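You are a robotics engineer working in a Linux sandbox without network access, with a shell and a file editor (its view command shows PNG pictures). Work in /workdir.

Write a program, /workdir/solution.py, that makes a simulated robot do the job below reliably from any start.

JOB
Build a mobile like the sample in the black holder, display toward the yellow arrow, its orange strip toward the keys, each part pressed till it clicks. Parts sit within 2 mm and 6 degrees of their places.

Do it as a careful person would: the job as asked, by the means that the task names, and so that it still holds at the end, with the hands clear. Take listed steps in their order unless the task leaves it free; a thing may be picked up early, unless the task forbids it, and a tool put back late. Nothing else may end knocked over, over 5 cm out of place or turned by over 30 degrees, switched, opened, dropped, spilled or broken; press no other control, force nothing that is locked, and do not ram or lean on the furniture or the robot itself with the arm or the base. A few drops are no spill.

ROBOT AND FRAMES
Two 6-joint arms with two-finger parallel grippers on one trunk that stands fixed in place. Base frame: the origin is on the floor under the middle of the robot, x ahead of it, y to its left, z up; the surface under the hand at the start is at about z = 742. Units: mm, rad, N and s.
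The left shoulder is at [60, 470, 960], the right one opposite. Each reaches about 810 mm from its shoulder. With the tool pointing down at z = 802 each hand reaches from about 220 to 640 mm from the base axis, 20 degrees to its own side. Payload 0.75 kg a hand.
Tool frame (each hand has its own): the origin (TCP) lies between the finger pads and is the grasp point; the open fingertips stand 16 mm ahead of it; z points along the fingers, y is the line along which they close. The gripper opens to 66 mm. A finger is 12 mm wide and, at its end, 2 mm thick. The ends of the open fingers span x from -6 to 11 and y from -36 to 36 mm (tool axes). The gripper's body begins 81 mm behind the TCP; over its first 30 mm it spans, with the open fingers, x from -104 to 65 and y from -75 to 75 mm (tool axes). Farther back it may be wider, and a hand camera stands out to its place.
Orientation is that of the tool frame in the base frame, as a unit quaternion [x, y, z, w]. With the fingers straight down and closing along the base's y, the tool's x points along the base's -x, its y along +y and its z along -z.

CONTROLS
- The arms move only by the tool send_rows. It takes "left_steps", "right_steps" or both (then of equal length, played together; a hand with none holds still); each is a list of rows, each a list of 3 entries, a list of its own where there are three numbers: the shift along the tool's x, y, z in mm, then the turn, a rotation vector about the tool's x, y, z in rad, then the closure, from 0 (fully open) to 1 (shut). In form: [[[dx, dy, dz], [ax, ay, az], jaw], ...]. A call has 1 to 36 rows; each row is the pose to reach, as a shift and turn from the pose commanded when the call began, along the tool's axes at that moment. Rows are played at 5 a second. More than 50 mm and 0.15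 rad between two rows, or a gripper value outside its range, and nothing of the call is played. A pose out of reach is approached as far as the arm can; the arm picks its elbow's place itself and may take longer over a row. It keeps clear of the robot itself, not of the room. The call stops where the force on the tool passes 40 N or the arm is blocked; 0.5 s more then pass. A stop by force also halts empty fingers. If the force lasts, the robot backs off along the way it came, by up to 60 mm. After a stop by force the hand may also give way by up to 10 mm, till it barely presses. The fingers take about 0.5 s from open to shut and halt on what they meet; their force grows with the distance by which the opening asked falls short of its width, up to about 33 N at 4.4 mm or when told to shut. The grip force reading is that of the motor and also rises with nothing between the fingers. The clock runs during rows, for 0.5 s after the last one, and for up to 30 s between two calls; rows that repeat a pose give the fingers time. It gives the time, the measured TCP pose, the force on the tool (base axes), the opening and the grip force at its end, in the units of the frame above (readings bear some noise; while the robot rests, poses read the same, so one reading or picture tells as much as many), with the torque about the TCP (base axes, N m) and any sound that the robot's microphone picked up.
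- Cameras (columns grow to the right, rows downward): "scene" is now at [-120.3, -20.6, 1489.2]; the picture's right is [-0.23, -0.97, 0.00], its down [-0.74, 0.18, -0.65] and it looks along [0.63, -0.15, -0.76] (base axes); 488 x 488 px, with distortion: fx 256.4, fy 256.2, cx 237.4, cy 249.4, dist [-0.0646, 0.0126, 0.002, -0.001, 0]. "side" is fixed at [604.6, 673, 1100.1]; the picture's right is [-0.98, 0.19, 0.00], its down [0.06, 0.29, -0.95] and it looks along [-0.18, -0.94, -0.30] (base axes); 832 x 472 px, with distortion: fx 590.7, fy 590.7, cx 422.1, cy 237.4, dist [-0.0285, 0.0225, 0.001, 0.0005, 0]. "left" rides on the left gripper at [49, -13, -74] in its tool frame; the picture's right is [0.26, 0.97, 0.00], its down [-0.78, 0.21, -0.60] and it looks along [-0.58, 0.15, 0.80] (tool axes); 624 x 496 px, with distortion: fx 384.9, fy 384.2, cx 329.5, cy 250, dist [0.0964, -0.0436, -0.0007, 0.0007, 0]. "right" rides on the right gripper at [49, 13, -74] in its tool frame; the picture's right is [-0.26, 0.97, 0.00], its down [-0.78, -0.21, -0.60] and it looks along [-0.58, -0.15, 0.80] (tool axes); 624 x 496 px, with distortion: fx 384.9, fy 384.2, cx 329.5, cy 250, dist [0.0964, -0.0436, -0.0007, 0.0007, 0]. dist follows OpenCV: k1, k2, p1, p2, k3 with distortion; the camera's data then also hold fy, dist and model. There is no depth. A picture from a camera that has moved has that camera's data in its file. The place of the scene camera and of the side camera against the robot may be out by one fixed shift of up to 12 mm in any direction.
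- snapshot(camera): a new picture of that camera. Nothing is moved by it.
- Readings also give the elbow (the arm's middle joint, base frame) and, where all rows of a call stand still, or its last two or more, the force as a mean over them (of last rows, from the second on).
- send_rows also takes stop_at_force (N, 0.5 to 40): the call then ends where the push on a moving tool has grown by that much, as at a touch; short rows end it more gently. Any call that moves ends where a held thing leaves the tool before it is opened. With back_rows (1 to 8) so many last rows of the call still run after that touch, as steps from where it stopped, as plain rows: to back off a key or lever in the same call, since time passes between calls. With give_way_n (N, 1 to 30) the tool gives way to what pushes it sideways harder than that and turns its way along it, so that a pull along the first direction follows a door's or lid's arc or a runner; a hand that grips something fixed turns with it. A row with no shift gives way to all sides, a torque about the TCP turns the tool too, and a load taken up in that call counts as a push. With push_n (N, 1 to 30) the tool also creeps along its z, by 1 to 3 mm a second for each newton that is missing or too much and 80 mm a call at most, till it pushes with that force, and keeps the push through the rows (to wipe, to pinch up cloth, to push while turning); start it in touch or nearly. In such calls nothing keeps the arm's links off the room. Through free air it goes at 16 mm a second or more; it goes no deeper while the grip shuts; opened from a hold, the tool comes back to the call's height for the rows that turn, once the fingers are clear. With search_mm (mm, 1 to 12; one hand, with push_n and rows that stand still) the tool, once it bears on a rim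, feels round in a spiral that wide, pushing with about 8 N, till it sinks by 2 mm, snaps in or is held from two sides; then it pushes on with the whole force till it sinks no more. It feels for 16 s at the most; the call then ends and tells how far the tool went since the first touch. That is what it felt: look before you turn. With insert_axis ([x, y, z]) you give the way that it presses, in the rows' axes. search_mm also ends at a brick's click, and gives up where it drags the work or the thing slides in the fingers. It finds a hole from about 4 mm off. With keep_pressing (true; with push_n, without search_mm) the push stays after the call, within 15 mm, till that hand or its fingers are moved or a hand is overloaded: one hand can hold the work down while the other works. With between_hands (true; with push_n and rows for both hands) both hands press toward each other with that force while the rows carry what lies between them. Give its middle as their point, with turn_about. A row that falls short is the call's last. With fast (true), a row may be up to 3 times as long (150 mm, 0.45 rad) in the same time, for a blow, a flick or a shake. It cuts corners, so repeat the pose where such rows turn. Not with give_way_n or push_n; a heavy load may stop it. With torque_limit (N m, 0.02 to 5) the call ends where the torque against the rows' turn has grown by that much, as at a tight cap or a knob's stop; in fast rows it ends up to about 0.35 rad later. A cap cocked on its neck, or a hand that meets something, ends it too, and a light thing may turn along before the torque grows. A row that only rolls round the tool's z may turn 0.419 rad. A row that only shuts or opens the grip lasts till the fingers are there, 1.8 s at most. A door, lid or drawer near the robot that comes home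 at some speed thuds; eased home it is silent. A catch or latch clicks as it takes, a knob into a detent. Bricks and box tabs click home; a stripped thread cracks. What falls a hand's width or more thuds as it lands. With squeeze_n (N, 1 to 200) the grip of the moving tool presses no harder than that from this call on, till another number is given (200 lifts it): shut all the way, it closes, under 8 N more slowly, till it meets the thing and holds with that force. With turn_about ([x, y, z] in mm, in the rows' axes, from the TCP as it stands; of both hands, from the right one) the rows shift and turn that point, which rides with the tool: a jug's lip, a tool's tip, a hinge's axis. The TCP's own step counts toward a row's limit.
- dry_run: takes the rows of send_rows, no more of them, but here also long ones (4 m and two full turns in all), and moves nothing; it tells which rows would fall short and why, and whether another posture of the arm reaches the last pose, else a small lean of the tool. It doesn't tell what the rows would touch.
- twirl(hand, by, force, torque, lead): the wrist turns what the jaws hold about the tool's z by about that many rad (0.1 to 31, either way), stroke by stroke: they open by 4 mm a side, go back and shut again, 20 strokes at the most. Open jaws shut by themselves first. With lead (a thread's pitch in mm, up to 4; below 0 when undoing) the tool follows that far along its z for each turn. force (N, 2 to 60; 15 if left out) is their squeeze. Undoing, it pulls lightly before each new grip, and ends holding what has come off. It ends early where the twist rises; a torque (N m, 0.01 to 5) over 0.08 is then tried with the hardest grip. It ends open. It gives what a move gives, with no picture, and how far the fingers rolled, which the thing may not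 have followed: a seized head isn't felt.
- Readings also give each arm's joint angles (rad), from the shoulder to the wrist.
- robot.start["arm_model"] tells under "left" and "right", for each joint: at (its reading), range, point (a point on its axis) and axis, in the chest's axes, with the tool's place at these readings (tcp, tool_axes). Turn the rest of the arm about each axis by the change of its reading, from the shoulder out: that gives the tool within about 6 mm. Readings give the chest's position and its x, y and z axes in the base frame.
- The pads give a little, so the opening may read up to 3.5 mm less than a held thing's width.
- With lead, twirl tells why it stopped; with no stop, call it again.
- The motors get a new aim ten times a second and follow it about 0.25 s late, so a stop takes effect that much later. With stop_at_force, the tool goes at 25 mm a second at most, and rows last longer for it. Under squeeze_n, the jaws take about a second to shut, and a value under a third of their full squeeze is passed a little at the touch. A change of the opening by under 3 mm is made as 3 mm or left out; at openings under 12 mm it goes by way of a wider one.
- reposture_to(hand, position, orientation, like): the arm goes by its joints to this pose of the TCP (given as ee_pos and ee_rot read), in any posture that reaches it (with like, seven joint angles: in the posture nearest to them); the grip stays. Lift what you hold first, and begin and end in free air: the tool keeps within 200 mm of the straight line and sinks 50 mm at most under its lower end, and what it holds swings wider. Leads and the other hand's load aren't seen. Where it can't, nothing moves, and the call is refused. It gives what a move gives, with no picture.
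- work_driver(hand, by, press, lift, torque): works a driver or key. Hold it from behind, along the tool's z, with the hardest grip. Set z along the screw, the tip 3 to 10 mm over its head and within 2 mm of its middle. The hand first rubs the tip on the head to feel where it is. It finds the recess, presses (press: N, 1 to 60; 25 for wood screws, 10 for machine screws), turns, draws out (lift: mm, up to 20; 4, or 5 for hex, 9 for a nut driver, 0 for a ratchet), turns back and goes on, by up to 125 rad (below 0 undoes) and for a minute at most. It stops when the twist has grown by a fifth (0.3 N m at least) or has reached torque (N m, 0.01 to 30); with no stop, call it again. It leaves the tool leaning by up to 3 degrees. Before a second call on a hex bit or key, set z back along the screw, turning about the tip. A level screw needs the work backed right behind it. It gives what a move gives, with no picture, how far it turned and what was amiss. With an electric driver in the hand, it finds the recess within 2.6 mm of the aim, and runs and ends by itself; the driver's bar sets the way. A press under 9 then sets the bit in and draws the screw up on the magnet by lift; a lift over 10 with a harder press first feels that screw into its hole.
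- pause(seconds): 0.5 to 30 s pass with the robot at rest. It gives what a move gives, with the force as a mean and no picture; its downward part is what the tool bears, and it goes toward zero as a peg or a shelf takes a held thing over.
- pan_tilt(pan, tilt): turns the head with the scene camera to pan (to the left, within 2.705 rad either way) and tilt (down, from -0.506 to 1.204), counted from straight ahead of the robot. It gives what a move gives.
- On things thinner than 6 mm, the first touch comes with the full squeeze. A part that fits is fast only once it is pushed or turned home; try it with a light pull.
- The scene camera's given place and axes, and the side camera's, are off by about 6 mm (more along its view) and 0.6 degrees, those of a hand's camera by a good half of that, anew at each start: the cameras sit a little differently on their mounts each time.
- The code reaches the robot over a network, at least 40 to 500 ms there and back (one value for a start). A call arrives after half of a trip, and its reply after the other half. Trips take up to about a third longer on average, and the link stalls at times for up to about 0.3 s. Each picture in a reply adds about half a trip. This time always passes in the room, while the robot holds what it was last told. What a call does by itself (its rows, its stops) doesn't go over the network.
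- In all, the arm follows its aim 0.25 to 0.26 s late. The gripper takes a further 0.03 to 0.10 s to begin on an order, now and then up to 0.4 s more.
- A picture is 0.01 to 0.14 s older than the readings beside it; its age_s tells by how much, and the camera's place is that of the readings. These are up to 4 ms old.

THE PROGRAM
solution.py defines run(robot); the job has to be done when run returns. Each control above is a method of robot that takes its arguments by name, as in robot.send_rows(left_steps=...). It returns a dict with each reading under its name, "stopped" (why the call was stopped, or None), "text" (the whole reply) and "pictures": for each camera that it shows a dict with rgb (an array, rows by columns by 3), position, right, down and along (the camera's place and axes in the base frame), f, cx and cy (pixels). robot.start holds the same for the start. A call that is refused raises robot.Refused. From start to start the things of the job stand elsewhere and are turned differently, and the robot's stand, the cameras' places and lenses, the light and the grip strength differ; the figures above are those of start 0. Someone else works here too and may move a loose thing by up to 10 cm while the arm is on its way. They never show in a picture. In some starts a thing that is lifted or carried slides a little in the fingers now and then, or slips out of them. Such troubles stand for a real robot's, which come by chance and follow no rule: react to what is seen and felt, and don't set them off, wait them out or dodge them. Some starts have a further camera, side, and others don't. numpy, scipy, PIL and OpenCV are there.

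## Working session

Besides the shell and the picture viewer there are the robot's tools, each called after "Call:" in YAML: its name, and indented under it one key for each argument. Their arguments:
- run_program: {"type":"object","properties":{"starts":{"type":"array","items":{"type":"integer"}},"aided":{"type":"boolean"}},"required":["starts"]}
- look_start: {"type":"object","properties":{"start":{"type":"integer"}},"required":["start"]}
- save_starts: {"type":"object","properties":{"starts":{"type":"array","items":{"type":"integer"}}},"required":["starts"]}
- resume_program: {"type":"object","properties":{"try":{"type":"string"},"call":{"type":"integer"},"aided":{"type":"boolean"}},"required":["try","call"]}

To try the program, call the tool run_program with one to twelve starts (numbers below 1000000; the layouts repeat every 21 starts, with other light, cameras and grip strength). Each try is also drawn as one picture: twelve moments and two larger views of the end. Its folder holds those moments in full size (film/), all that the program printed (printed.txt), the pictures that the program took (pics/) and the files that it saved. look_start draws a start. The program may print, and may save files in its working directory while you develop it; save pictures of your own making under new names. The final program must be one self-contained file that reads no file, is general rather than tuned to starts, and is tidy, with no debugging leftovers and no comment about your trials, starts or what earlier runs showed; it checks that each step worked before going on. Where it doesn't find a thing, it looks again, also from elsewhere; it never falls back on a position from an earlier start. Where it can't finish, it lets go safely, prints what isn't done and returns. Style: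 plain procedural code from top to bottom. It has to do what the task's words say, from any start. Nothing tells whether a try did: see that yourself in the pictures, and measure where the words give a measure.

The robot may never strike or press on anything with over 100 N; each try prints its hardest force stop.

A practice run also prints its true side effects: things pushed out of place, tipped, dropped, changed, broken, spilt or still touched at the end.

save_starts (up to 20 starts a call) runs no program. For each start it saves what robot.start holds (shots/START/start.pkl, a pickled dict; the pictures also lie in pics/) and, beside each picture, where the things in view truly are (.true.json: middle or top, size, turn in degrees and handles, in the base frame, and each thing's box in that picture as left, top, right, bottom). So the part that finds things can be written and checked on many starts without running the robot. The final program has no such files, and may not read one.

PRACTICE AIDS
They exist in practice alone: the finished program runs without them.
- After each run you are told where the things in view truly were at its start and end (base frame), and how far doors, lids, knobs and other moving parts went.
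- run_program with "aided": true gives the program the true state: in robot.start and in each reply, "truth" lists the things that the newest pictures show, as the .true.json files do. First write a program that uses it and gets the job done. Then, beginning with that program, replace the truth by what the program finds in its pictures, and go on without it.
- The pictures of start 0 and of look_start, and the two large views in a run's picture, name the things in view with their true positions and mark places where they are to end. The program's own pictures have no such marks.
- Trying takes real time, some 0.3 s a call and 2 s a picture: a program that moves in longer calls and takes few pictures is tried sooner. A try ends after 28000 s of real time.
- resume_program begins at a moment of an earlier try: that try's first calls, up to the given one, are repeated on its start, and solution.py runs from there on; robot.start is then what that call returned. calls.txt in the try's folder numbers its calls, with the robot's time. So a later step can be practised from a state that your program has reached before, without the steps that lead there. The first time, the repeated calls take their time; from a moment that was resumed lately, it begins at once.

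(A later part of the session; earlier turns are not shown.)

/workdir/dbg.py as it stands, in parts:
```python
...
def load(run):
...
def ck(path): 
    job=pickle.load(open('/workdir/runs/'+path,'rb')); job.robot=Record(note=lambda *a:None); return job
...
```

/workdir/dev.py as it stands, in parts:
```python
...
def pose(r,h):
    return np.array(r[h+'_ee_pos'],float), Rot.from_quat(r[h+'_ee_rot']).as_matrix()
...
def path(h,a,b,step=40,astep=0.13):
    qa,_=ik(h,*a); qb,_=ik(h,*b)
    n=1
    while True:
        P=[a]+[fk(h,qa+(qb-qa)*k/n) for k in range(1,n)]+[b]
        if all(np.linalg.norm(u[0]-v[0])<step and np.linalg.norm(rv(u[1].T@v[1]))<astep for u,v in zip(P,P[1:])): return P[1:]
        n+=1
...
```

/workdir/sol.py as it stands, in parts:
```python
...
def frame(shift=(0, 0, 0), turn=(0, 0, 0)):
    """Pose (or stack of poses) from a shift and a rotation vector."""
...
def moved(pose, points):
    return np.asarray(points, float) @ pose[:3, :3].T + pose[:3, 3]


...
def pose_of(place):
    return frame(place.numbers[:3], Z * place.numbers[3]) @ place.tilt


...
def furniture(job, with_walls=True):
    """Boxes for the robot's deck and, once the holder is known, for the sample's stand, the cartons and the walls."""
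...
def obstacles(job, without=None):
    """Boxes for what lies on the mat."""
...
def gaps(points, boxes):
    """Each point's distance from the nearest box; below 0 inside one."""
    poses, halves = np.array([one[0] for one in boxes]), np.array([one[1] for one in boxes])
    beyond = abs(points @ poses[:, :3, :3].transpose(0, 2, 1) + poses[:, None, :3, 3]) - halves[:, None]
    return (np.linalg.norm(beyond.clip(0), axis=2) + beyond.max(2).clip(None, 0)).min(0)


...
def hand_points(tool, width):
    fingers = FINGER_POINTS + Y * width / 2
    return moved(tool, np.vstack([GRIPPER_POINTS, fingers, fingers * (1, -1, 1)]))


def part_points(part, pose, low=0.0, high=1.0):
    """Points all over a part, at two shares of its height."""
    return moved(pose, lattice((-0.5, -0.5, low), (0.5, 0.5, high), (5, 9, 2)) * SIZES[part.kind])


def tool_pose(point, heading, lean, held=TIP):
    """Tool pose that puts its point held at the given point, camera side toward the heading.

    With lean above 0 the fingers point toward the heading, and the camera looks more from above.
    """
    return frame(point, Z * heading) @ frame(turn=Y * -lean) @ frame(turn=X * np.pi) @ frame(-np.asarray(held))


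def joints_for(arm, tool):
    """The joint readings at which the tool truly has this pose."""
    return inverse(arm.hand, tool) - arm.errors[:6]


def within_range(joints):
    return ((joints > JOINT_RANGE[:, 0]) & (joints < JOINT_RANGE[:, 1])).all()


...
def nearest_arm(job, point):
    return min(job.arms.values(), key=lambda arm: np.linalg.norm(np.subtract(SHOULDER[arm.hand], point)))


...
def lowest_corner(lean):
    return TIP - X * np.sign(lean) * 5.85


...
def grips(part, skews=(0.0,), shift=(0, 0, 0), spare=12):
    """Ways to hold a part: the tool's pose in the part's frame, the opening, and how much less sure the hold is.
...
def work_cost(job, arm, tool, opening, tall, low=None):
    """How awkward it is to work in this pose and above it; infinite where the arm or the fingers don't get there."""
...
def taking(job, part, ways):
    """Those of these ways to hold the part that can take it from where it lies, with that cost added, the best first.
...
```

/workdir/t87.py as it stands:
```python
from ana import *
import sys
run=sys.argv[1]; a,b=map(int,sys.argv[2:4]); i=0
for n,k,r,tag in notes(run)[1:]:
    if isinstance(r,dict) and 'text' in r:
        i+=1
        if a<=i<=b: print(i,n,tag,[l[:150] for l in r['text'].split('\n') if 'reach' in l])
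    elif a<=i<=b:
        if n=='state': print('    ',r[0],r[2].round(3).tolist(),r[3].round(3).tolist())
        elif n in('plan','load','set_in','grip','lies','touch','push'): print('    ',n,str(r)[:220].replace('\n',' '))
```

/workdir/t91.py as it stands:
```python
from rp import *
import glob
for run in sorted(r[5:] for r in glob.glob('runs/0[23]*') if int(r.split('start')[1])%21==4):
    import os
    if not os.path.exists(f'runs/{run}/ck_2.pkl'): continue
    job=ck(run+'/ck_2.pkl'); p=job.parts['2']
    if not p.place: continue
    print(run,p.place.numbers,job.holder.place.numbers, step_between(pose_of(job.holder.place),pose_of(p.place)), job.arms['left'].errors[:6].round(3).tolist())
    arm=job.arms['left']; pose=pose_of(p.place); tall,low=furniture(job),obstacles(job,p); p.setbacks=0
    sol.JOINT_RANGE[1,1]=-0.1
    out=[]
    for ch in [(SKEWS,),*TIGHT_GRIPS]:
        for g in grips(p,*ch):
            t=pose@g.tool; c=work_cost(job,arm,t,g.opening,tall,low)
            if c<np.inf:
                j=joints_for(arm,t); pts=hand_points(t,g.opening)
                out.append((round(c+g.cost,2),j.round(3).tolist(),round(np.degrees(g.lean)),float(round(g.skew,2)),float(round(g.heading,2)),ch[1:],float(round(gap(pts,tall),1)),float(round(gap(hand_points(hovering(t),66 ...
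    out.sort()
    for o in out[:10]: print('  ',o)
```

View /workdir/runs/031_start403/film.png

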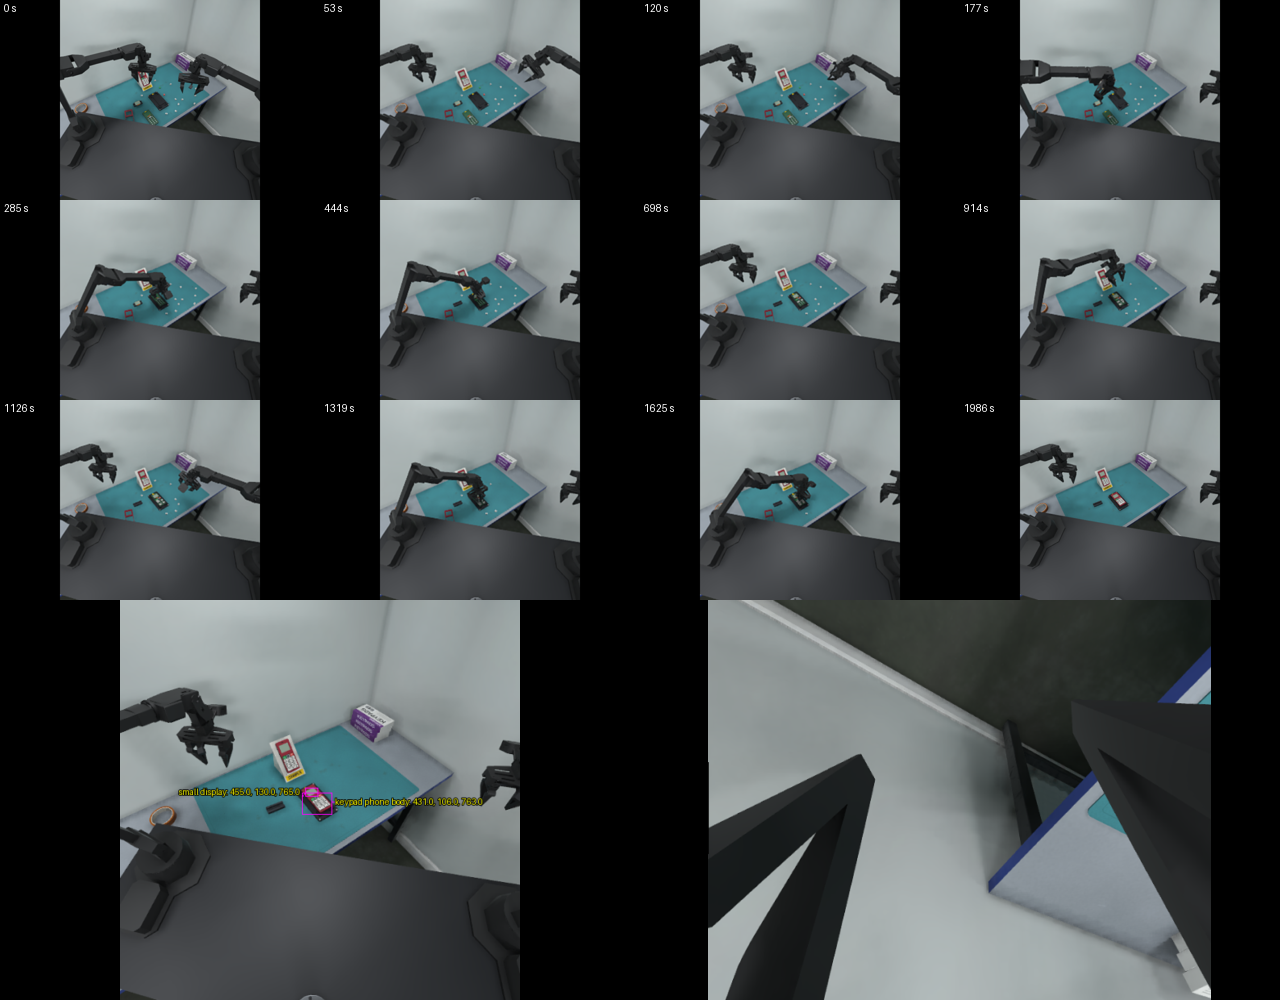

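```bash
cd /workdir && sed -i "s#runs/0\[23\]\*#runs/0[23][17]*#; s#if int(r.split('start')\[1\])%21==4#if int(r.split('start')[1])%21==4 and r[5:8]>'026'#" t91.py && OPENBLAS_NUM_THREADS=1 timeout 570 python t91.py | sed 's/np.float64//g'; OPENBLAS_NUM_THREADS=1 python t87.py 031_start403 966 990 | cut -c1-200
```

```text
027_start109 [658.   178.38 743.73  -0.62] [436.68 108.13 743.62  -0.78] [108.12 205.5    0.11   0.     0.     0.16] [0.009, -0.003, -0.004, -0.008, -0.008, 0.04]
   ((9.5), [-0.684, -0.146, 0.548, 1.007, 0.995, -1.67], -51, -0.5, 4.71, ((0, 0, 0), 11), 3.0, 8.0)
031_start403 [658.18 179.46 743.59  -0.62] [437.22 108.66 743.6   -0.78] [107.68 205.52  -0.01   0.     0.     0.16] [0.01, -0.002, -0.005, -0.009, -0.005, 0.042]
   ((7.62), [-0.689, -0.105, 0.462, 0.982, 1.057, -1.66], -51, -0.45, 4.71, ((0, 0, 0), 11), 6.5, 9.0)
   ((8.33), [-0.677, -0.105, 0.432, 0.908, 1.065, -1.594], -48, -0.45, 4.71, ((0, 0, 0), 11), 5.2, 9.5)
   ((10.39), [-0.683, -0.152, 0.559, 1.01, 0.986, -1.675], -51, -0.5, 4.71, ((0, 0, 0), 11), 2.7, 7.8)
966 send_rows 2 []
     left [-0.796, -0.393, 0.587, 0.62, 1.372, -0.487] [-0.788, -0.401, 0.568, 0.627, 1.371, -0.492]
967 send_rows 2 []
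     left [-0.71, -0.224, 0.563, 0.913, 1.074, -1.639] [-0.707, -0.23, 0.551, 0.917, 1.074, -1.634]
968 snapshot 2 []
969 send_rows 2 []
     left [-0.677, -0.144, 0.463, 0.9, 1.063, -1.594] [-0.673, -0.149, 0.433, 0.903, 1.063, -1.582]
970 send_rows 2 []
     left [-0.677, -0.145, 0.47, 0.912, 1.05, -1.593] [-0.673, -0.141, 0.433, 0.914, 1.061, -1.585]
971 send_rows 2 []
     left [-0.677, -0.147, 0.484, 0.919, 1.043, -1.606] [-0.673, -0.135, 0.433, 0.919, 1.065, -1.598]
972 send_rows 2 ['left hand out of reach, approached as far as the arm can: row 1 (row 1: joint 2 at its end (1 is at the shoulder); short by 5.0 mm and 0.017 rad)']
     left [-0.676, -0.148, 0.486, 0.92, 1.042, -1.608] [-0.673, -0.129, 0.433, 0.924, 1.063, -1.615]
973 reposture_to 2 []
974 send_rows 2 []
     left [-0.676, -0.147, 0.49, 0.923, 1.034, -1.622] [-0.676, -0.159, 0.476, 0.926, 1.039, -1.621]
975 send_rows 2 []
     left [-0.676, -0.149, 0.499, 0.928, 1.031, -1.636] [-0.676, -0.152, 0.476, 0.932, 1.039, -1.633]
976 send_rows 2 []
     left [-0.676, -0.148, 0.507, 0.932, 1.025, -1.649] [-0.676, -0.146, 0.476, 0.938, 1.036, -1.642]
977 send_rows 2 []
     left [-0.676, -0.141, 0.502, 0.941, 1.024, -1.655] [-0.676, -0.139, 0.476, 0.947, 1.03, -1.65]
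978 send_rows 2 ['left hand out of reach, approached as far as the arm can: row 1 (row 1: joint 2 at its end (1 is at the shoulder); short by 4.0 mm and 0.0 rad)']
     left [-0.676, -0.141, 0.504, 0.942, 1.024, -1.656] [-0.676, -0.135, 0.476, 0.946, 1.026, -1.65]
979 reposture_to 2 []
980 send_rows 2 []
     left [-0.676, -0.143, 0.508, 0.936, 1.017, -1.657] [-0.676, -0.155, 0.494, 0.942, 1.019, -1.657]
981 send_rows 2 []
     left [-0.677, -0.14, 0.503, 0.936, 1.022, -1.657] [-0.676, -0.151, 0.494, 0.947, 1.017, -1.662]
982 send_rows 2 []
     left [-0.676, -0.139, 0.509, 0.949, 1.013, -1.662] [-0.676, -0.147, 0.494, 0.954, 1.015, -1.663]
983 send_rows 2 []
     left [-0.677, -0.142, 0.527, 0.96, 1.003, -1.676] [-0.676, -0.147, 0.494, 0.951, 1.016, -1.667]
984 send_rows 2 []
     left [-0.678, -0.142, 0.51, 0.945, 1.014, -1.666] [-0.676, -0.159, 0.494, 0.951, 1.016, -1.667]
     grip ('2', array([ 0.6, -0.2,  2. ,  0. ]), array([ 0.2,  1.3, -1.8,  0. ]), 15.9, np.float64(33.31013537231988))
985 send_rows 2 []
     left [-0.678, -0.219, 0.559, 0.924, 1.031, -1.634] [-0.678, -0.257, 0.545, 0.922, 1.041, -1.621]
986 send_rows 2 []
     left [-1.197, -0.514, 1.189, 0.71, 1.468, -2.491] [-1.199, -0.519, 1.183, 0.711, 1.475, -2.497]
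987 snapshot 2 []
     load ('2', 0.41047394275665283, array([-4.2, -3.7,  0. ,  0. ,  0. ,  0.3]))
988 send_rows 2 []
     left [-1.164, -0.496, 1.24, 0.73, 1.406, -2.517] [-1.161, -0.504, 1.242, 0.739, 1.408, -2.525]
989 send_rows 2 []
     left [-1.164, -0.489, 1.248, 0.74, 1.395, -2.529] [-1.161, -0.494, 1.242, 0.746, 1.404, -2.531]
990 send_rows 2 []
     left [-1.164, -0.479, 1.249, 0.742, 1.394, -2.534] [-1.161, -0.488, 1.242, 0.746, 1.396, -2.541]
```

```bash
cd /workdir && cat > t92.py <<'E'
from rp import *
for run in ['027_start109','031_start403']:
    job=ck(run+'/ck_2.pkl'); p=job.parts['2']
    arm=job.arms['left']; pose=pose_of(p.place); tall,low=furniture(job),obstacles(job,p); p.setbacks=0
    out=[]
    for ch in [(np.linspace(-0.7,0.7,29),(x,0,z),7) for z in (0,1.7) for x in (0,-4,4)]:
        for g in grips(p,*ch):
            t=pose@g.tool; j=joints_for(arm,t)
            if not within_range(j): continue
            pts=hand_points(t,g.opening); d=gaps(pts,tall)
            if d.min()>-6 and pts[:,2].min()>job.mat_z:
                out.append((float(round(-d.min(),1)),j.round(3).tolist(),round(np.degrees(g.lean)),float(round(g.skew,2)),float(round(g.heading,2)),ch[1],moved(np.linalg.inv(t),pts[d.argmin()]).round().tolist()))
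    out.sort(); print(run,len(out))
    for o in out[:30]: print('  ',o)
E
OPENBLAS_NUM_THREADS=1 timeout 570 python t92.py | sed 's/np.float64//g'
```

```text
027_start109 90
   (-7.2, [-0.691, -0.149, 0.548, 1.005, 1.002, -1.671], -51, -0.5, 4.71, (4, 0, 1.7), [24.0, 76.0, -70.0])
   (-6.2, [-0.679, -0.148, 0.517, 0.927, 1.009, -1.6], -48, -0.5, 4.71, (4, 0, 1.7), [-18.0, 76.0, -70.0])
   (-6.1, [-0.691, -0.144, 0.545, 1.005, 1.001, -1.673], -51, -0.5, 4.71, (4, 0, 0), [24.0, 76.0, -70.0])
   (-5.2, [-0.679, -0.144, 0.515, 0.928, 1.008, -1.602], -48, -0.5, 4.71, (4, 0, 0), [-18.0, 76.0, -70.0])
   (-4.1, [-0.684, -0.15, 0.55, 1.006, 0.996, -1.668], -51, -0.5, 4.71, (0, 0, 1.7), [24.0, 76.0, -70.0])
   (-3.3, [-0.684, -0.188, 0.63, 1.034, 0.935, -1.682], -51, -0.55, 4.71, (4, 0, 1.7), [24.0, 76.0, -70.0])
   (-3.1, [-0.672, -0.15, 0.52, 0.927, 1.003, -1.597], -48, -0.5, 4.71, (0, 0, 1.7), [-18.0, 76.0, -70.0])
   (-3.0, [-0.684, -0.146, 0.548, 1.007, 0.995, -1.67], -51, -0.5, 4.71, (0, 0, 0), [24.0, 76.0, -70.0])
   (-2.8, [-0.673, -0.188, 0.6, 0.95, 0.941, -1.604], -48, -0.55, 4.71, (4, 0, 1.7), [-18.0, 76.0, -70.0])
   (-2.3, [-0.684, -0.184, 0.628, 1.035, 0.934, -1.684], -51, -0.55, 4.71, (4, 0, 0), [24.0, 76.0, -70.0])
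   (-2.1, [-0.672, -0.146, 0.518, 0.928, 1.002, -1.599], -48, -0.5, 4.71, (0, 0, 0), [-18.0, 76.0, -70.0])
   (-1.7, [-0.673, -0.184, 0.598, 0.951, 0.94, -1.606], -48, -0.55, 4.71, (4, 0, 0), [-18.0, 76.0, -70.0])
   (-1.0, [-0.677, -0.151, 0.553, 1.007, 0.99, -1.666], -51, -0.5, 4.71, (-4, 0, 1.7), [24.0, 76.0, -70.0])
   (-0.6, [-0.656, -0.181, 0.548, 0.838, 0.962, -1.499], -44, -0.55, 4.71, (4, 0, 1.7), [-18.0, 76.0, -70.0])
   (-0.2, [-0.677, -0.189, 0.632, 1.035, 0.929, -1.679], -51, -0.55, 4.71, (0, 0, 1.7), [24.0, 76.0, -70.0])
   (-0.0, [-0.665, -0.151, 0.522, 0.928, 0.997, -1.593], -48, -0.5, 4.71, (-4, 0, 1.7), [-18.0, 76.0, -70.0])
   (-0.0, [-0.606, -0.153, 0.412, 0.532, 1.043, 1.946], 32, -0.6, 1.57, (-4, 0, 1.7), [24.0, -76.0, -70.0])
   (0.1, [-0.677, -0.147, 0.55, 1.008, 0.989, -1.667], -51, -0.5, 4.71, (-4, 0, 0), [24.0, 76.0, -70.0])
   (0.2, [-0.606, -0.15, 0.41, 0.533, 1.041, 1.945], 32, -0.6, 1.57, (-4, 0, 0), [-18.0, -76.0, -70.0])
   (0.3, [-0.666, -0.189, 0.601, 0.95, 0.936, -1.6], -48, -0.55, 4.71, (0, 0, 1.7), [-18.0, 76.0, -70.0])
   (0.4, [-0.656, -0.177, 0.546, 0.839, 0.961, -1.501], -44, -0.55, 4.71, (4, 0, 0), [-18.0, 76.0, -70.0])
   (0.6, [-0.677, -0.221, 0.701, 1.064, 0.872, -1.69], -51, -0.6, 4.71, (4, 0, 1.7), [24.0, 76.0, -70.0])
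   (0.7, [-0.666, -0.221, 0.67, 0.973, 0.878, -1.604], -48, -0.6, 4.71, (4, 0, 1.7), [-18.0, 76.0, -70.0])
   (0.8, [-0.677, -0.185, 0.63, 1.036, 0.928, -1.681], -51, -0.55, 4.71, (0, 0, 0), [24.0, 76.0, -70.0])
   (1.0, [-0.665, -0.147, 0.52, 0.929, 0.996, -1.595], -48, -0.5, 4.71, (-4, 0, 0), [-18.0, 76.0, -70.0])
   (1.2, [-0.651, -0.177, 0.528, 0.766, 0.976, 1.696], 41, -0.55, 1.57, (-4, 0, 1.7), [24.0, -76.0, -70.0])
   (1.4, [-0.666, -0.185, 0.599, 0.952, 0.935, -1.602], -48, -0.55, 4.71, (0, 0, 0), [-18.0, 76.0, -70.0])
   (1.7, [-0.677, -0.217, 0.699, 1.065, 0.871, -1.692], -51, -0.6, 4.71, (4, 0, 0), [24.0, 76.0, -70.0])
   (1.7, [-0.666, -0.217, 0.668, 0.975, 0.877, -1.606], -48, -0.6, 4.71, (4, 0, 0), [-18.0, 76.0, -70.0])
   (2.2, [-0.651, -0.173, 0.527, 0.767, 0.975, 1.695], 41, -0.55, 1.57, (-4, 0, 0), [24.0, -76.0, -70.0])
031_start403 92
   (-6.9, [-0.69, -0.155, 0.559, 1.008, 0.993, -1.676], -51, -0.5, 4.71, (4, 0, 1.7), [24.0, 76.0, -70.0])
   (-5.9, [-0.678, -0.155, 0.529, 0.93, 0.999, -1.605], -48, -0.5, 4.71, (4, 0, 1.7), [-18.0, 76.0, -70.0])
   (-5.8, [-0.69, -0.15, 0.557, 1.009, 0.992, -1.678], -51, -0.5, 4.71, (4, 0, 0), [24.0, 76.0, -70.0])
   (-4.9, [-0.678, -0.151, 0.527, 0.931, 0.998, -1.607], -48, -0.5, 4.71, (4, 0, 0), [-18.0, 76.0, -70.0])
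   (-3.7, [-0.683, -0.156, 0.562, 1.01, 0.987, -1.674], -51, -0.5, 4.71, (0, 0, 1.7), [24.0, 76.0, -70.0])
   (-3.7, [-0.661, -0.147, 0.477, 0.825, 1.02, -1.509], -44, -0.5, 4.71, (4, 0, 1.7), [-18.0, 76.0, -70.0])
   (-3.0, [-0.684, -0.193, 0.64, 1.037, 0.927, -1.687], -51, -0.55, 4.71, (4, 0, 1.7), [24.0, 76.0, -70.0])
   (-2.8, [-0.671, -0.156, 0.531, 0.931, 0.994, -1.602], -48, -0.5, 4.71, (0, 0, 1.7), [-18.0, 76.0, -70.0])
   (-2.7, [-0.683, -0.152, 0.559, 1.01, 0.986, -1.675], -51, -0.5, 4.71, (0, 0, 0), [24.0, 76.0, -70.0])
   (-2.6, [-0.661, -0.143, 0.475, 0.826, 1.019, -1.51], -44, -0.5, 4.71, (4, 0, 0), [-18.0, 76.0, -70.0])
   (-2.5, [-0.672, -0.193, 0.61, 0.953, 0.933, -1.609], -48, -0.55, 4.71, (4, 0, 1.7), [-18.0, 76.0, -70.0])
   (-1.9, [-0.684, -0.189, 0.638, 1.039, 0.926, -1.689], -51, -0.55, 4.71, (4, 0, 0), [24.0, 76.0, -70.0])
   (-1.8, [-0.671, -0.152, 0.529, 0.932, 0.993, -1.603], -48, -0.5, 4.71, (0, 0, 0), [-18.0, 76.0, -70.0])
   (-1.4, [-0.672, -0.189, 0.608, 0.954, 0.932, -1.611], -48, -0.55, 4.71, (4, 0, 0), [-18.0, 76.0, -70.0])
   (-0.6, [-0.676, -0.157, 0.564, 1.011, 0.981, -1.671], -51, -0.5, 4.71, (-4, 0, 1.7), [24.0, 76.0, -70.0])
   (-0.5, [-0.654, -0.148, 0.479, 0.825, 1.015, -1.504], -44, -0.5, 4.71, (0, 0, 1.7), [-18.0, 76.0, -70.0])
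   (-0.3, [-0.655, -0.187, 0.559, 0.841, 0.953, -1.503], -44, -0.55, 4.71, (4, 0, 1.7), [-18.0, 76.0, -70.0])
   (0.1, [-0.677, -0.194, 0.642, 1.039, 0.921, -1.684], -51, -0.55, 4.71, (0, 0, 1.7), [24.0, 76.0, -70.0])
   (0.3, [-0.664, -0.156, 0.533, 0.931, 0.988, -1.598], -48, -0.5, 4.71, (-4, 0, 1.7), [-18.0, 76.0, -70.0])
   (0.4, [-0.676, -0.153, 0.561, 1.012, 0.98, -1.672], -51, -0.5, 4.71, (-4, 0, 0), [24.0, 76.0, -70.0])
   (0.4, [-0.606, -0.16, 0.423, 0.534, 1.033, 1.945], 32, -0.6, 1.57, (-4, 0, 1.7), [24.0, -76.0, -70.0])
   (0.5, [-0.654, -0.144, 0.477, 0.826, 1.014, -1.506], -44, -0.5, 4.71, (0, 0, 0), [-18.0, 76.0, -70.0])
   (0.5, [-0.606, -0.156, 0.422, 0.534, 1.031, 1.943], 32, -0.6, 1.57, (-4, 0, 0), [-18.0, -76.0, -70.0])
   (0.6, [-0.665, -0.194, 0.611, 0.954, 0.927, -1.605], -48, -0.55, 4.71, (0, 0, 1.7), [-18.0, 76.0, -70.0])
   (0.8, [-0.655, -0.183, 0.557, 0.842, 0.952, -1.505], -44, -0.55, 4.71, (4, 0, 0), [-18.0, 76.0, -70.0])
   (1.0, [-0.676, -0.226, 0.709, 1.068, 0.864, -1.695], -51, -0.6, 4.71, (4, 0, 1.7), [24.0, 76.0, -70.0])
   (1.0, [-0.665, -0.226, 0.679, 0.977, 0.87, -1.608], -48, -0.6, 4.71, (4, 0, 1.7), [-18.0, 76.0, -70.0])
   (1.2, [-0.677, -0.19, 0.64, 1.04, 0.92, -1.686], -51, -0.55, 4.71, (0, 0, 0), [24.0, 76.0, -70.0])
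   (1.4, [-0.664, -0.152, 0.531, 0.932, 0.987, -1.6], -48, -0.5, 4.71, (-4, 0, 0), [-18.0, 76.0, -70.0])
   (1.5, [-0.65, -0.182, 0.539, 0.769, 0.967, 1.693], 41, -0.55, 1.57, (-4, 0, 1.7), [24.0, -76.0, -70.0])
```

```bash
cd /workdir && cat t69.py; cat > t93.py <<'E'
# share of moved caps that no grip reaches
from rp import *
import glob, os, sys
seen=set(); rng=np.random.default_rng(1); bad=[]; n=0; t0=time.time()
for run in sorted(glob.glob('runs/03[01]_*')+glob.glob('runs/02[78]_*'))[::-1]:
    run=run[5:]; L=int(run.split('start')[1])%21
    if L in seen or not os.path.exists(f'runs/{run}/ck_call.pkl') or L%2!=int(sys.argv[1]): continue
    seen.add(L); job=ck(run+'/ck_call.pkl'); H=pose_of(job.holder.place)
    for p in job.parts.values():
        if p.kind!='cap' or not p.place: continue
        home=p.place.numbers.copy()
        for k in range(6):
            a=rng.uniform(0,6.283); p.place.numbers=home+np.r_[rng.uniform(50,100)*np.array([np.cos(a),np.sin(a)]),0,rng.uniform(-.5,.5)]
            pose=pose_of(p.place); pts=part_points(p,pose); x,y,_=moved(np.linalg.inv(H),pose[:3,3])
            if y<MAT_FRONT+10 or y>BACK_WALL-40 or gap(pts,obstacles(job,p)+furniture(job))<10: continue
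            n+=1
            ways=taking(job,p,[(g.cost,arm,g) for g in grips(p,SKEWS) for arm in job.arms.values()])
            if not ways or ways[0][0]>4:
                r=min(np.hypot(*(p.place.numbers[:2]-SHOULDER[h][:2])) for h in SHOULDER)
                bad.append((run,p.name,p.place.numbers.copy())); print(L,p.name,p.place.numbers[:2].round(),'holder',round(x),round(y),'r',round(r),ways and round(ways[0][0],1),flush=True)
        p.place.numbers=home
print(n,len(bad),time.time()-t0); pickle.dump((n,bad),open(f'tmp/bad{sys.argv[1]}.pkl','wb'))
E
(OPENBLAS_NUM_THREADS=1 timeout 570 python t93.py 0 > tmp/b0.txt &  OPENBLAS_NUM_THREADS=1 timeout 570 python t93.py 1 > tmp/b1.txt; wait); cat tmp/b0.txt tmp/b1.txt
```

```text
# things moved by the other person
from ana import *
for run in sys.argv[1:]:
    i=0; first={}; touched=set(); out=[]; hold=None
    import pickle
    J=pickle.load(open(f'runs/{run}/ck_last.pkl','rb')); H=np.linalg.inv(pose_of(J.holder.place))
    from dbg import KEYS,NAMES
    nm=lambda s: KEYS[s.split()[0]] if s.endswith('keycap') else {v:k for k,v in NAMES.items()}.get(s,s)
    for t in notes(run)[0][2]['truth']: first[nm(t['name'])]=t
    for n,k,r,tag in notes(run)[1:]:
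        if n=='grip': touched.add(r[0])
        if isinstance(r,dict) and 'text' in r:
            i+=1
            for t in r.get('truth',[]) if n=='snapshot' else []:
                a=nm(t['name'])
                if a in first and a not in touched and np.linalg.norm(np.subtract(t['centre'],first[a]['centre']))>3:
                    out.append((i,tag,a,moved(H,first[a]['centre']).round().tolist(),moved(H,t['centre']).round().tolist(),t['yaw']-first[a]['yaw'],t['tilt']))
                first[a]=t
    if out: print(run,out)
18 4 [634.  -4.] holder 117 115 r 740 []
18 6 [661. -38.] holder 160 110 r 740 []
18 6 [702. -92.] holder 227 101 r 745 []
18 # [ 799. -226.] holder 390 76 r 778 []
18 # [ 767. -280.] holder 407 15 r 732 4.8
18 # [ 763. -154.] holder 314 100 r 771 []
6 5 [ 684. -104.] holder 73 210 r 724 4.9
4 2 [717. 197.] holder 137 259 r 712 []
4 2 [730. 198.] holder 146 269 r 723 []
4 8 [653. -15.] holder 241 62 r 747 []
4 8 [707. -33.] holder 291 88 r 781 []
4 * [637.  -5.] holder 222 59 r 741 []
4 * [702. -94.] holder 331 41 r 744 []
4 * [703. -49.] holder 300 74 r 768 []
4 * [629.   3.] holder 211 59 r 737 5.4
16 * [665.  12.] holder 231 150 r 759 []
14 4 [631.   2.] holder 226 123 r 738 []
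14 7 [167.  45.] holder -135 -172 r 438 []
14 0 [177.  70.] holder -146 -147 r 417 []
14 0 [177.  33.] holder -119 -173 r 452 []
595 20 345.5355703830719
17 * [617. -96.] holder 71 232 r 671 4.1
5 8 [693. -97.] holder 67 212 r 734 []
5 8 [707. -97.] holder 67 226 r 747 []
3 6 [643.  -8.] holder 181 118 r 744 []
3 7 [ 744. -111.] holder 326 116 r 773 []
3 7 [ 776. -120.] holder 355 132 r 796 []
3 7 [756. -99.] holder 326 133 r 789 []
15 4 [614. 102.] holder 79 172 r 665 []
15 4 [649. -25.] holder 194 107 r 738 []
15 7 [ 737. -151.] holder 344 80 r 748 []
15 8 [147.  79.] holder -235 -174 r 401 []
15 # [634.  90.] holder 102 177 r 688 []
13 2 [ 639. -146.] holder 66 204 r 664 4.4
11 3 [702.  72.] holder -99 221 r 755 []
11 3 [700. 106.] holder -133 220 r 737 []
11 3 [688.  60.] holder -87 207 r 750 []
1 0 [668.   8.] holder 185 145 r 763 []
1 0 [652.  84.] holder 120 187 r 706 []
1 0 [638.  33.] holder 147 142 r 725 4.1
1 0 [626. 132.] holder 68 203 r 659 []
536 20 312.1282539367676
```

```bash
cd /workdir && cat harness.py; cat src/d_map.py | sed -n 1,45p; grep -n "MAT_\|WALL\|PROUD\|SIZES\|CAP_SIZE" src/b_models.py | cut -c1-170
```

```text
# dev only: logs every call of the program
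import pickle, time, numpy as np
class Spy:
    def __init__(s,robot,ck=None,inject=0): s.inject=inject; s.load=None; s.due=None; s.rng=np.random.default_rng(int(abs(robot.start['left_ee_pos'][0]*1000+robot.start['right_ee_pos'][2]*77))); s.drops={}; s._r=robot; s.start=robot.start; s.Refused=robot.Refused; s.log=[('start',{},robot.start,'')]; s.tag=''; s.t0=time.time(); s.ck=ck; s.n=0
    def __getattr__(s,n):
        f=getattr(s._r,n)
        def call(**k):
            fake=s.fault(k) if n=='send_rows' and s.inject else None
            r=f(**k); s.n+=1
            if fake:
                r=dict(r); r['stopped']='dropped on purpose (practice)'; print('  [drop]',fake,'call',s.n)
            s.log.append((n,k,r,s.tag)); return r
        return call
    def fault(s,k):
        # practice only: open the jaws in mid-carry, to exercise the recovery from slips
        job=s.__dict__.get('job')
        if not job: return None
        key=next(iter(k)); arm=job.arms[key[:-6]]
        if not arm.load or arm.jaw<1: return None
        name=arm.load.part.name
        if arm.load is not s.load:
            s.load=arm.load; p=s.inject*(1 if arm.load.part.kind=='cap' else 0.6)*(0.25**s.drops.get(name,0))
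            s.due=int(s.rng.choice([1,2,2,3,3,3,4,4,5,6,7])) if s.rng.random()<p else None
        if s.due is None: return None
        s.due-=1
        if s.due>=0: return None
        s.due=None; rows=k[key]; i=int(s.rng.integers(len(rows))); jaw=max(0.0,1-(arm.width+5)/66)
        j=min(i+1,len(rows)-1)
        k[key]=rows[:i]+[[*rows[i][:2],jaw],[*rows[j][:2],jaw],[*rows[j][:2],jaw]]+[[*rows[j][:2],1.0]]*4
        s.drops[name]=s.drops.get(name,0)+1
        return name
    def note(s,n,x): s.log.append((n,{'n':s.n},pickle.loads(pickle.dumps(x)),s.tag))
    def resumed(s,job):
        if not s.ck: return job
        job=pickle.load(open('/workdir/runs/'+s.ck,'rb')); job.robot=s; s.n=job.n
        import sol; sol.take_reading(job,{**s.start,'text':''}) if 'left_ee_pos' in s.start else None
        return job
    def checkpoint(s,job,name):
        if 'hook' in s.__dict__ and name!='last' and name not in s.__dict__.setdefault('hooked',set()): s.hooked.add(name); s.job=job; s.hook(job,name)
        name={'*':'star','#':'hash'}.get(name,name); parts=[job.holder,*job.parts.values()]; seen=[p.seen for p in parts]
        for p in parts: p.seen=None
        job.robot=None; job.n=s.n; pickle.dump(job,open(f'ck_{name}.pkl','wb')); job.robot=s
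        for p,v in zip(parts,seen): p.seen=v
        s.note('checkpoint',name); s.job=job
    def save(s):
        if 'job' in s.__dict__: s.checkpoint(s.job,'last')
        pickle.dump(s.log,open('log.pkl','wb')); print('calls',s.n,'real %.0fs cpu %.0fs'%(time.time()-s.t0,time.process_time()))
# ---------------------------------------------------------------- map and calibration

PIXEL_NOISE = {"holder": 1.8, "body": 0.4, "display": 0.7, "cover": 0.7, "cap": 0.4, "fingers": 0.8}
ERROR_SPREAD = np.array([0.06] * 6 + [5.0] * 3 + [0.008] * 3)


def new_place(job, pose, height, play=(100, 100, 0.15, 1)):
    """A spot where a thing lies level at this height above the mat, or with no height as high and tilted as the pose.

    Its x, y, z and yaw are refined by the calibration, which expects them to be right within the play.
    """
    guess = np.r_[pose[:2, 3], pose[2, 3] - job.mat_z if height is None else height, yaw_of(pose)]
    place = Record(index=len(job.places), numbers=guess + (0, 0, job.mat_z, 0), guess=guess, height=height,
                   play=np.array(play, float), tilt=np.eye(4))
    if height is None:
        place.play[2], place.tilt = 10, np.linalg.inv(pose_of(place)) @ pose
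    job.places.append(place)
    return place


def pose_of(place):
    return frame(place.numbers[:3], Z * place.numbers[3]) @ place.tilt


def seat_of(job, part):
    base = job.holder if part.kind == "body" else job.parts["body"]
    return pose_of(base.place) @ frame(SEATS[part.name])


def new_sighting(view, fit, kind, place):
    """Six weighted equations for the pose in which a picture shows a place (or, with none, the fingers)."""
    ray = np.linalg.inv(fit.pose)[:3, 3]
    noise = np.diag([0.08 + 0.0006 * np.linalg.norm(ray)] * 3 + [0.005, 0.005, 0.002])
    noise = np.c_[noise, np.r_[0.004 * ray, 0, 0, 0]]
    equations = fit.evidence / PIXEL_NOISE[kind]
    spread = equations[:, :6] @ noise
    equations = np.linalg.solve(np.linalg.cholesky(np.eye(6) + spread @ spread.T), equations)
    return Record(arm=view.arm, joints=view.joints, pose=fit.pose, equations=equations, place=place, misfit=0.0)


def misfits(arm, sightings, errors, numbers):
    tools = forward(arm.hand, np.array([one.joints for one in sightings]) + errors[:6])
    things = frame(numbers[:, :3], numbers[:, 3:] * Z)
    things = np.array([things[one.place.index] @ one.place.tilt if one.place else tool
                       for one, tool in zip(sightings, tools)])
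3:MAT_Z = 742.0
7:CAP_SIZE = np.array([15.0, 11.4, 6.6])
75:SIZES = {"holder": (91, 171, 8), "body": (58, 132, BOARD_Z), "display": (46, 40, 4), "cover": (58, 132, 5),
76:         "cap": CAP_SIZE}
80:PROUD = {"body": 0.0, "display": 1.0, "cap": 1.2, "cover": 1.0}
84:MAT_FRONT, MAT_SIDE, MAT_THICKNESS = -194.0, 400.0, 2.0
85:SIDE_WALL, BACK_WALL = 595.0, 345.0
```

```bash
cd /workdir && cat > t94.py <<'E'
from rp import *
import sys
n,bad=pickle.load(open(f'tmp/bad{sys.argv[1]}.pkl','rb'))
FINE=np.linspace(-0.55,0.55,23)
for run,name,num in bad:
    job=ck(run+'/ck_call.pkl'); p=job.parts[name]; p.place.numbers=num; pose=pose_of(p.place); tall,low=furniture(job),obstacles(job,p)
    arm=nearest_arm(job,num[:3]); r=np.hypot(*(num[:2]-SHOULDER[arm.hand][:2]))
    if r>760: continue
    ways=[]
    for ch in [(FINE,(x,0,z),7) for z in (1.7,) for x in (0,-4,4)]:
        ways+=taking(job,p,[(g.cost,arm,g) for g in grips(p,*ch)])
    best=min([w[0] for w in ways],default=np.inf)
    out={}
    for rolls in ((0,),(-0.35,0.35)):
        c=np.inf
        for h in np.radians(np.arange(0,360,10)):
            for lean in LEANS:
                if abs(lean)<0.1: continue
                for roll in rolls:
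                    for back in (0,3):
                        corner=lowest_corner(lean); pt=num[:3]+6.6*Z-back*np.r_[num[:2]-SHOULDER[arm.hand][:2],0]/r
                        t=tool_pose(pt,h,lean,corner)@frame(corner,Z*roll)@frame(-corner)
                        c=min(c,work_cost(job,arm,t,0,tall,low))
        out[rolls]=round(c,1)
    print(run,name,num[:2].round(),round(r),'grip %.1f'%best,'drag',*out.values(),flush=True)
E
(OPENBLAS_NUM_THREADS=1 timeout 570 python t94.py 0 > tmp/b0.txt &  OPENBLAS_NUM_THREADS=1 timeout 570 python t94.py 1 > tmp/b1.txt; wait); cat tmp/b0.txt tmp/b1.txt
```

```text
031_start417 4 [634.  -4.] 740 grip 7.5 drag 1.9 1.7
031_start417 6 [661. -38.] 740 grip 6.2 drag 2.3 2.2
031_start417 6 [702. -92.] 745 grip inf drag inf inf
031_start417 # [ 767. -280.] 732 grip 5.3 drag 1.1 0.9
031_start405 5 [ 684. -104.] 724 grip 4.7 drag 0.7 0.6
031_start403 2 [717. 197.] 712 grip inf drag inf inf
031_start403 2 [730. 198.] 723 grip inf drag inf inf
031_start403 8 [653. -15.] 747 grip inf drag inf inf
031_start403 * [637.  -5.] 741 grip 6.9 drag 1.8 1.6
031_start403 * [702. -94.] 744 grip inf drag 2.2 2.0
031_start403 * [629.   3.] 737 grip 5.9 drag 1.9 1.7
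030_start310 * [665.  12.] 759 grip inf drag inf inf
030_start308 4 [631.   2.] 738 grip inf drag inf inf
030_start308 7 [167.  45.] 438 grip inf drag inf inf
030_start308 0 [177.  70.] 417 grip 6.0 drag 2.0 5.5
030_start308 0 [177.  33.] 452 grip 10.6 drag 1.4 4.0
031_start437 * [617. -96.] 671 grip 4.4 drag 0.2 0.1
031_start404 8 [693. -97.] 734 grip 7.0 drag 2.4 1.5
031_start404 8 [707. -97.] 747 grip inf drag inf inf
031_start402 6 [643.  -8.] 744 grip inf drag inf inf
030_start309 4 [614. 102.] 665 grip inf drag 4.1 3.3
030_start309 4 [649. -25.] 738 grip 5.7 drag 1.8 1.7
030_start309 7 [ 737. -151.] 748 grip inf drag inf inf
030_start309 8 [147.  79.] 401 grip inf drag inf inf
030_start309 # [634.  90.] 688 grip inf drag 2.9 2.9
030_start307 2 [ 639. -146.] 664 grip 4.4 drag 0.3 0.3
030_start305 3 [702.  72.] 755 grip inf drag inf inf
030_start305 3 [700. 106.] 737 grip 5.3 drag 2.1 1.9
030_start305 3 [688.  60.] 750 grip inf drag inf inf
027_start106 0 [652.  84.] 706 grip inf drag inf inf
027_start106 0 [638.  33.] 725 grip 4.6 drag 1.6 0.7
027_start106 0 [626. 132.] 659 grip inf drag inf inf
```

```bash
cd /workdir && cat > t95.py <<'E'
from rp import *
for run in ['031_start403']:
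    job=ck(run+'/ck_2.pkl'); p=job.parts['2']
    arm=job.arms['left']; pose=pose_of(p.place); tall,low=furniture(job),obstacles(job,p); p.setbacks=0
    for tilt in (0,0.1,-0.1,0.17,-0.17):
      for x in (0,4,-4):
        out=[]
        for g in grips(p,np.linspace(-0.6,0.6,25),(x,0,0),7):
            axis=frame(turn=Z*(g.heading+g.skew))[:3,0]
            t=pose@frame(3.2*Z,axis*tilt)@frame(-3.2*Z)@g.tool; j=joints_for(arm,t)
            if not within_range(j) or j[1]>-0.16: continue
            pts=hand_points(t,g.opening); d=gaps(pts,tall)
            if pts[:,2].min()>job.mat_z:
                out.append((float(round(-d.min(),1)),j.round(3).tolist(),round(np.degrees(g.lean)),float(round(g.skew,2)),float(round(g.heading,2)),moved(np.linalg.inv(t),pts[d.argmin()]).round().tolist()))
        out.sort(); print(tilt,x)
        for o in out[:2]: print('  ',o)
E
OPENBLAS_NUM_THREADS=1 timeout 570 python t95.py | sed 's/np.float64//g'
```

```text
0 0
   (1.2, [-0.677, -0.19, 0.64, 1.04, 0.92, -1.686], -51, -0.55, 4.71, [24.0, 76.0, -70.0])
   (1.7, [-0.665, -0.19, 0.609, 0.955, 0.926, -1.607], -48, -0.55, 4.71, [-18.0, 76.0, -70.0])
0 4
   (-1.9, [-0.684, -0.189, 0.638, 1.039, 0.926, -1.689], -51, -0.55, 4.71, [24.0, 76.0, -70.0])
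   (-1.4, [-0.672, -0.189, 0.608, 0.954, 0.932, -1.611], -48, -0.55, 4.71, [-18.0, 76.0, -70.0])
0 -4
   (2.6, [-0.65, -0.178, 0.537, 0.77, 0.966, 1.692], 41, -0.55, 1.57, [24.0, -76.0, -70.0])
   (3.5, [-0.627, -0.194, 0.537, 0.666, 0.949, 1.817], 37, -0.6, 1.57, [24.0, -76.0, -70.0])
0.1 0
   (-0.1, [-0.679, -0.181, 0.623, 1.039, 0.941, -1.823], -51, -0.45, 4.71, [-18.0, 76.0, -70.0])
   (1.4, [-0.666, -0.188, 0.609, 0.961, 0.934, -1.753], -48, -0.45, 4.71, [-18.0, 76.0, -70.0])
0.1 4
   (-3.3, [-0.686, -0.181, 0.622, 1.037, 0.947, -1.825], -51, -0.45, 4.71, [-18.0, 76.0, -70.0])
   (-1.8, [-0.673, -0.188, 0.607, 0.961, 0.94, -1.757], -48, -0.45, 4.71, [-18.0, 76.0, -70.0])
0.1 -4
   (3.1, [-0.672, -0.182, 0.625, 1.04, 0.935, -1.82], -51, -0.45, 4.71, [-18.0, 76.0, -70.0])
   (4.7, [-0.659, -0.189, 0.61, 0.962, 0.928, -1.749], -48, -0.45, 4.71, [-18.0, 76.0, -70.0])
-0.1 0
   (-1.0, [-0.683, -0.161, 0.582, 1.024, 0.964, -1.552], -51, -0.6, 4.71, [24.0, 76.0, -70.0])
   (2.8, [-0.593, -0.199, 0.512, 0.54, 0.953, 1.793], 32, -0.5, 1.57, [-18.0, -76.0, -70.0])
-0.1 4
   (2.2, [-0.593, -0.167, 0.448, 0.542, 1.005, 1.764], 32, -0.45, 1.57, [-18.0, -76.0, -70.0])
   (5.4, [-0.629, -0.223, 0.633, 0.792, 0.872, 1.562], 41, -0.5, 1.57, [24.0, -76.0, -70.0])
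-0.1 -4
   (2.0, [-0.676, -0.163, 0.584, 1.025, 0.958, -1.548], -51, -0.6, 4.71, [24.0, 76.0, -70.0])
   (2.6, [-0.649, -0.192, 0.568, 0.783, 0.943, 1.534], 41, -0.45, 1.57, [24.0, -76.0, -70.0])
0.17 0
   (-1.4, [-0.673, -0.164, 0.562, 0.958, 0.98, -1.86], -48, -0.35, 4.71, [-18.0, 76.0, -70.0])
   (0.8, [-0.68, -0.188, 0.643, 1.057, 0.931, -1.928], -51, -0.4, 4.71, [-18.0, 76.0, -70.0])
0.17 4
   (-4.7, [-0.68, -0.163, 0.561, 0.958, 0.986, -1.863], -48, -0.35, 4.71, [-18.0, 76.0, -70.0])
   (-2.5, [-0.687, -0.188, 0.642, 1.055, 0.937, -1.931], -51, -0.4, 4.71, [-18.0, 76.0, -70.0])
0.17 -4
   (1.9, [-0.666, -0.164, 0.563, 0.959, 0.975, -1.856], -48, -0.35, 4.71, [-18.0, 76.0, -70.0])
   (3.0, [-0.592, -0.249, 0.62, 0.565, 0.873, 2.296], 32, 0.6, 0.0, [-22.0, -41.0, -50.0])
-0.17 0
   (2.3, [-0.571, -0.161, 0.405, 0.418, 1.036, 1.741], 26, -0.35, 1.57, [24.0, -76.0, -70.0])
   (3.2, [-0.648, -0.18, 0.548, 0.795, 0.96, 1.412], 41, -0.35, 1.57, [24.0, -76.0, -70.0])
-0.17 4
   (2.6, [-0.587, -0.228, 0.565, 0.549, 0.9, -0.818], -32, 0.6, 3.14, [33.0, 41.0, -50.0])
   (2.9, [-0.589, -0.209, 0.541, 0.56, 0.926, 1.656], 32, -0.4, 1.57, [-18.0, -76.0, -70.0])
-0.17 -4
   (-0.1, [-0.654, -0.18, 0.548, 0.795, 0.965, 1.407], 41, -0.35, 1.57, [24.0, -76.0, -70.0])
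   (2.0, [-0.572, -0.191, 0.465, 0.41, 0.99, 1.779], 26, -0.4, 1.57, [24.0, -76.0, -70.0])
```

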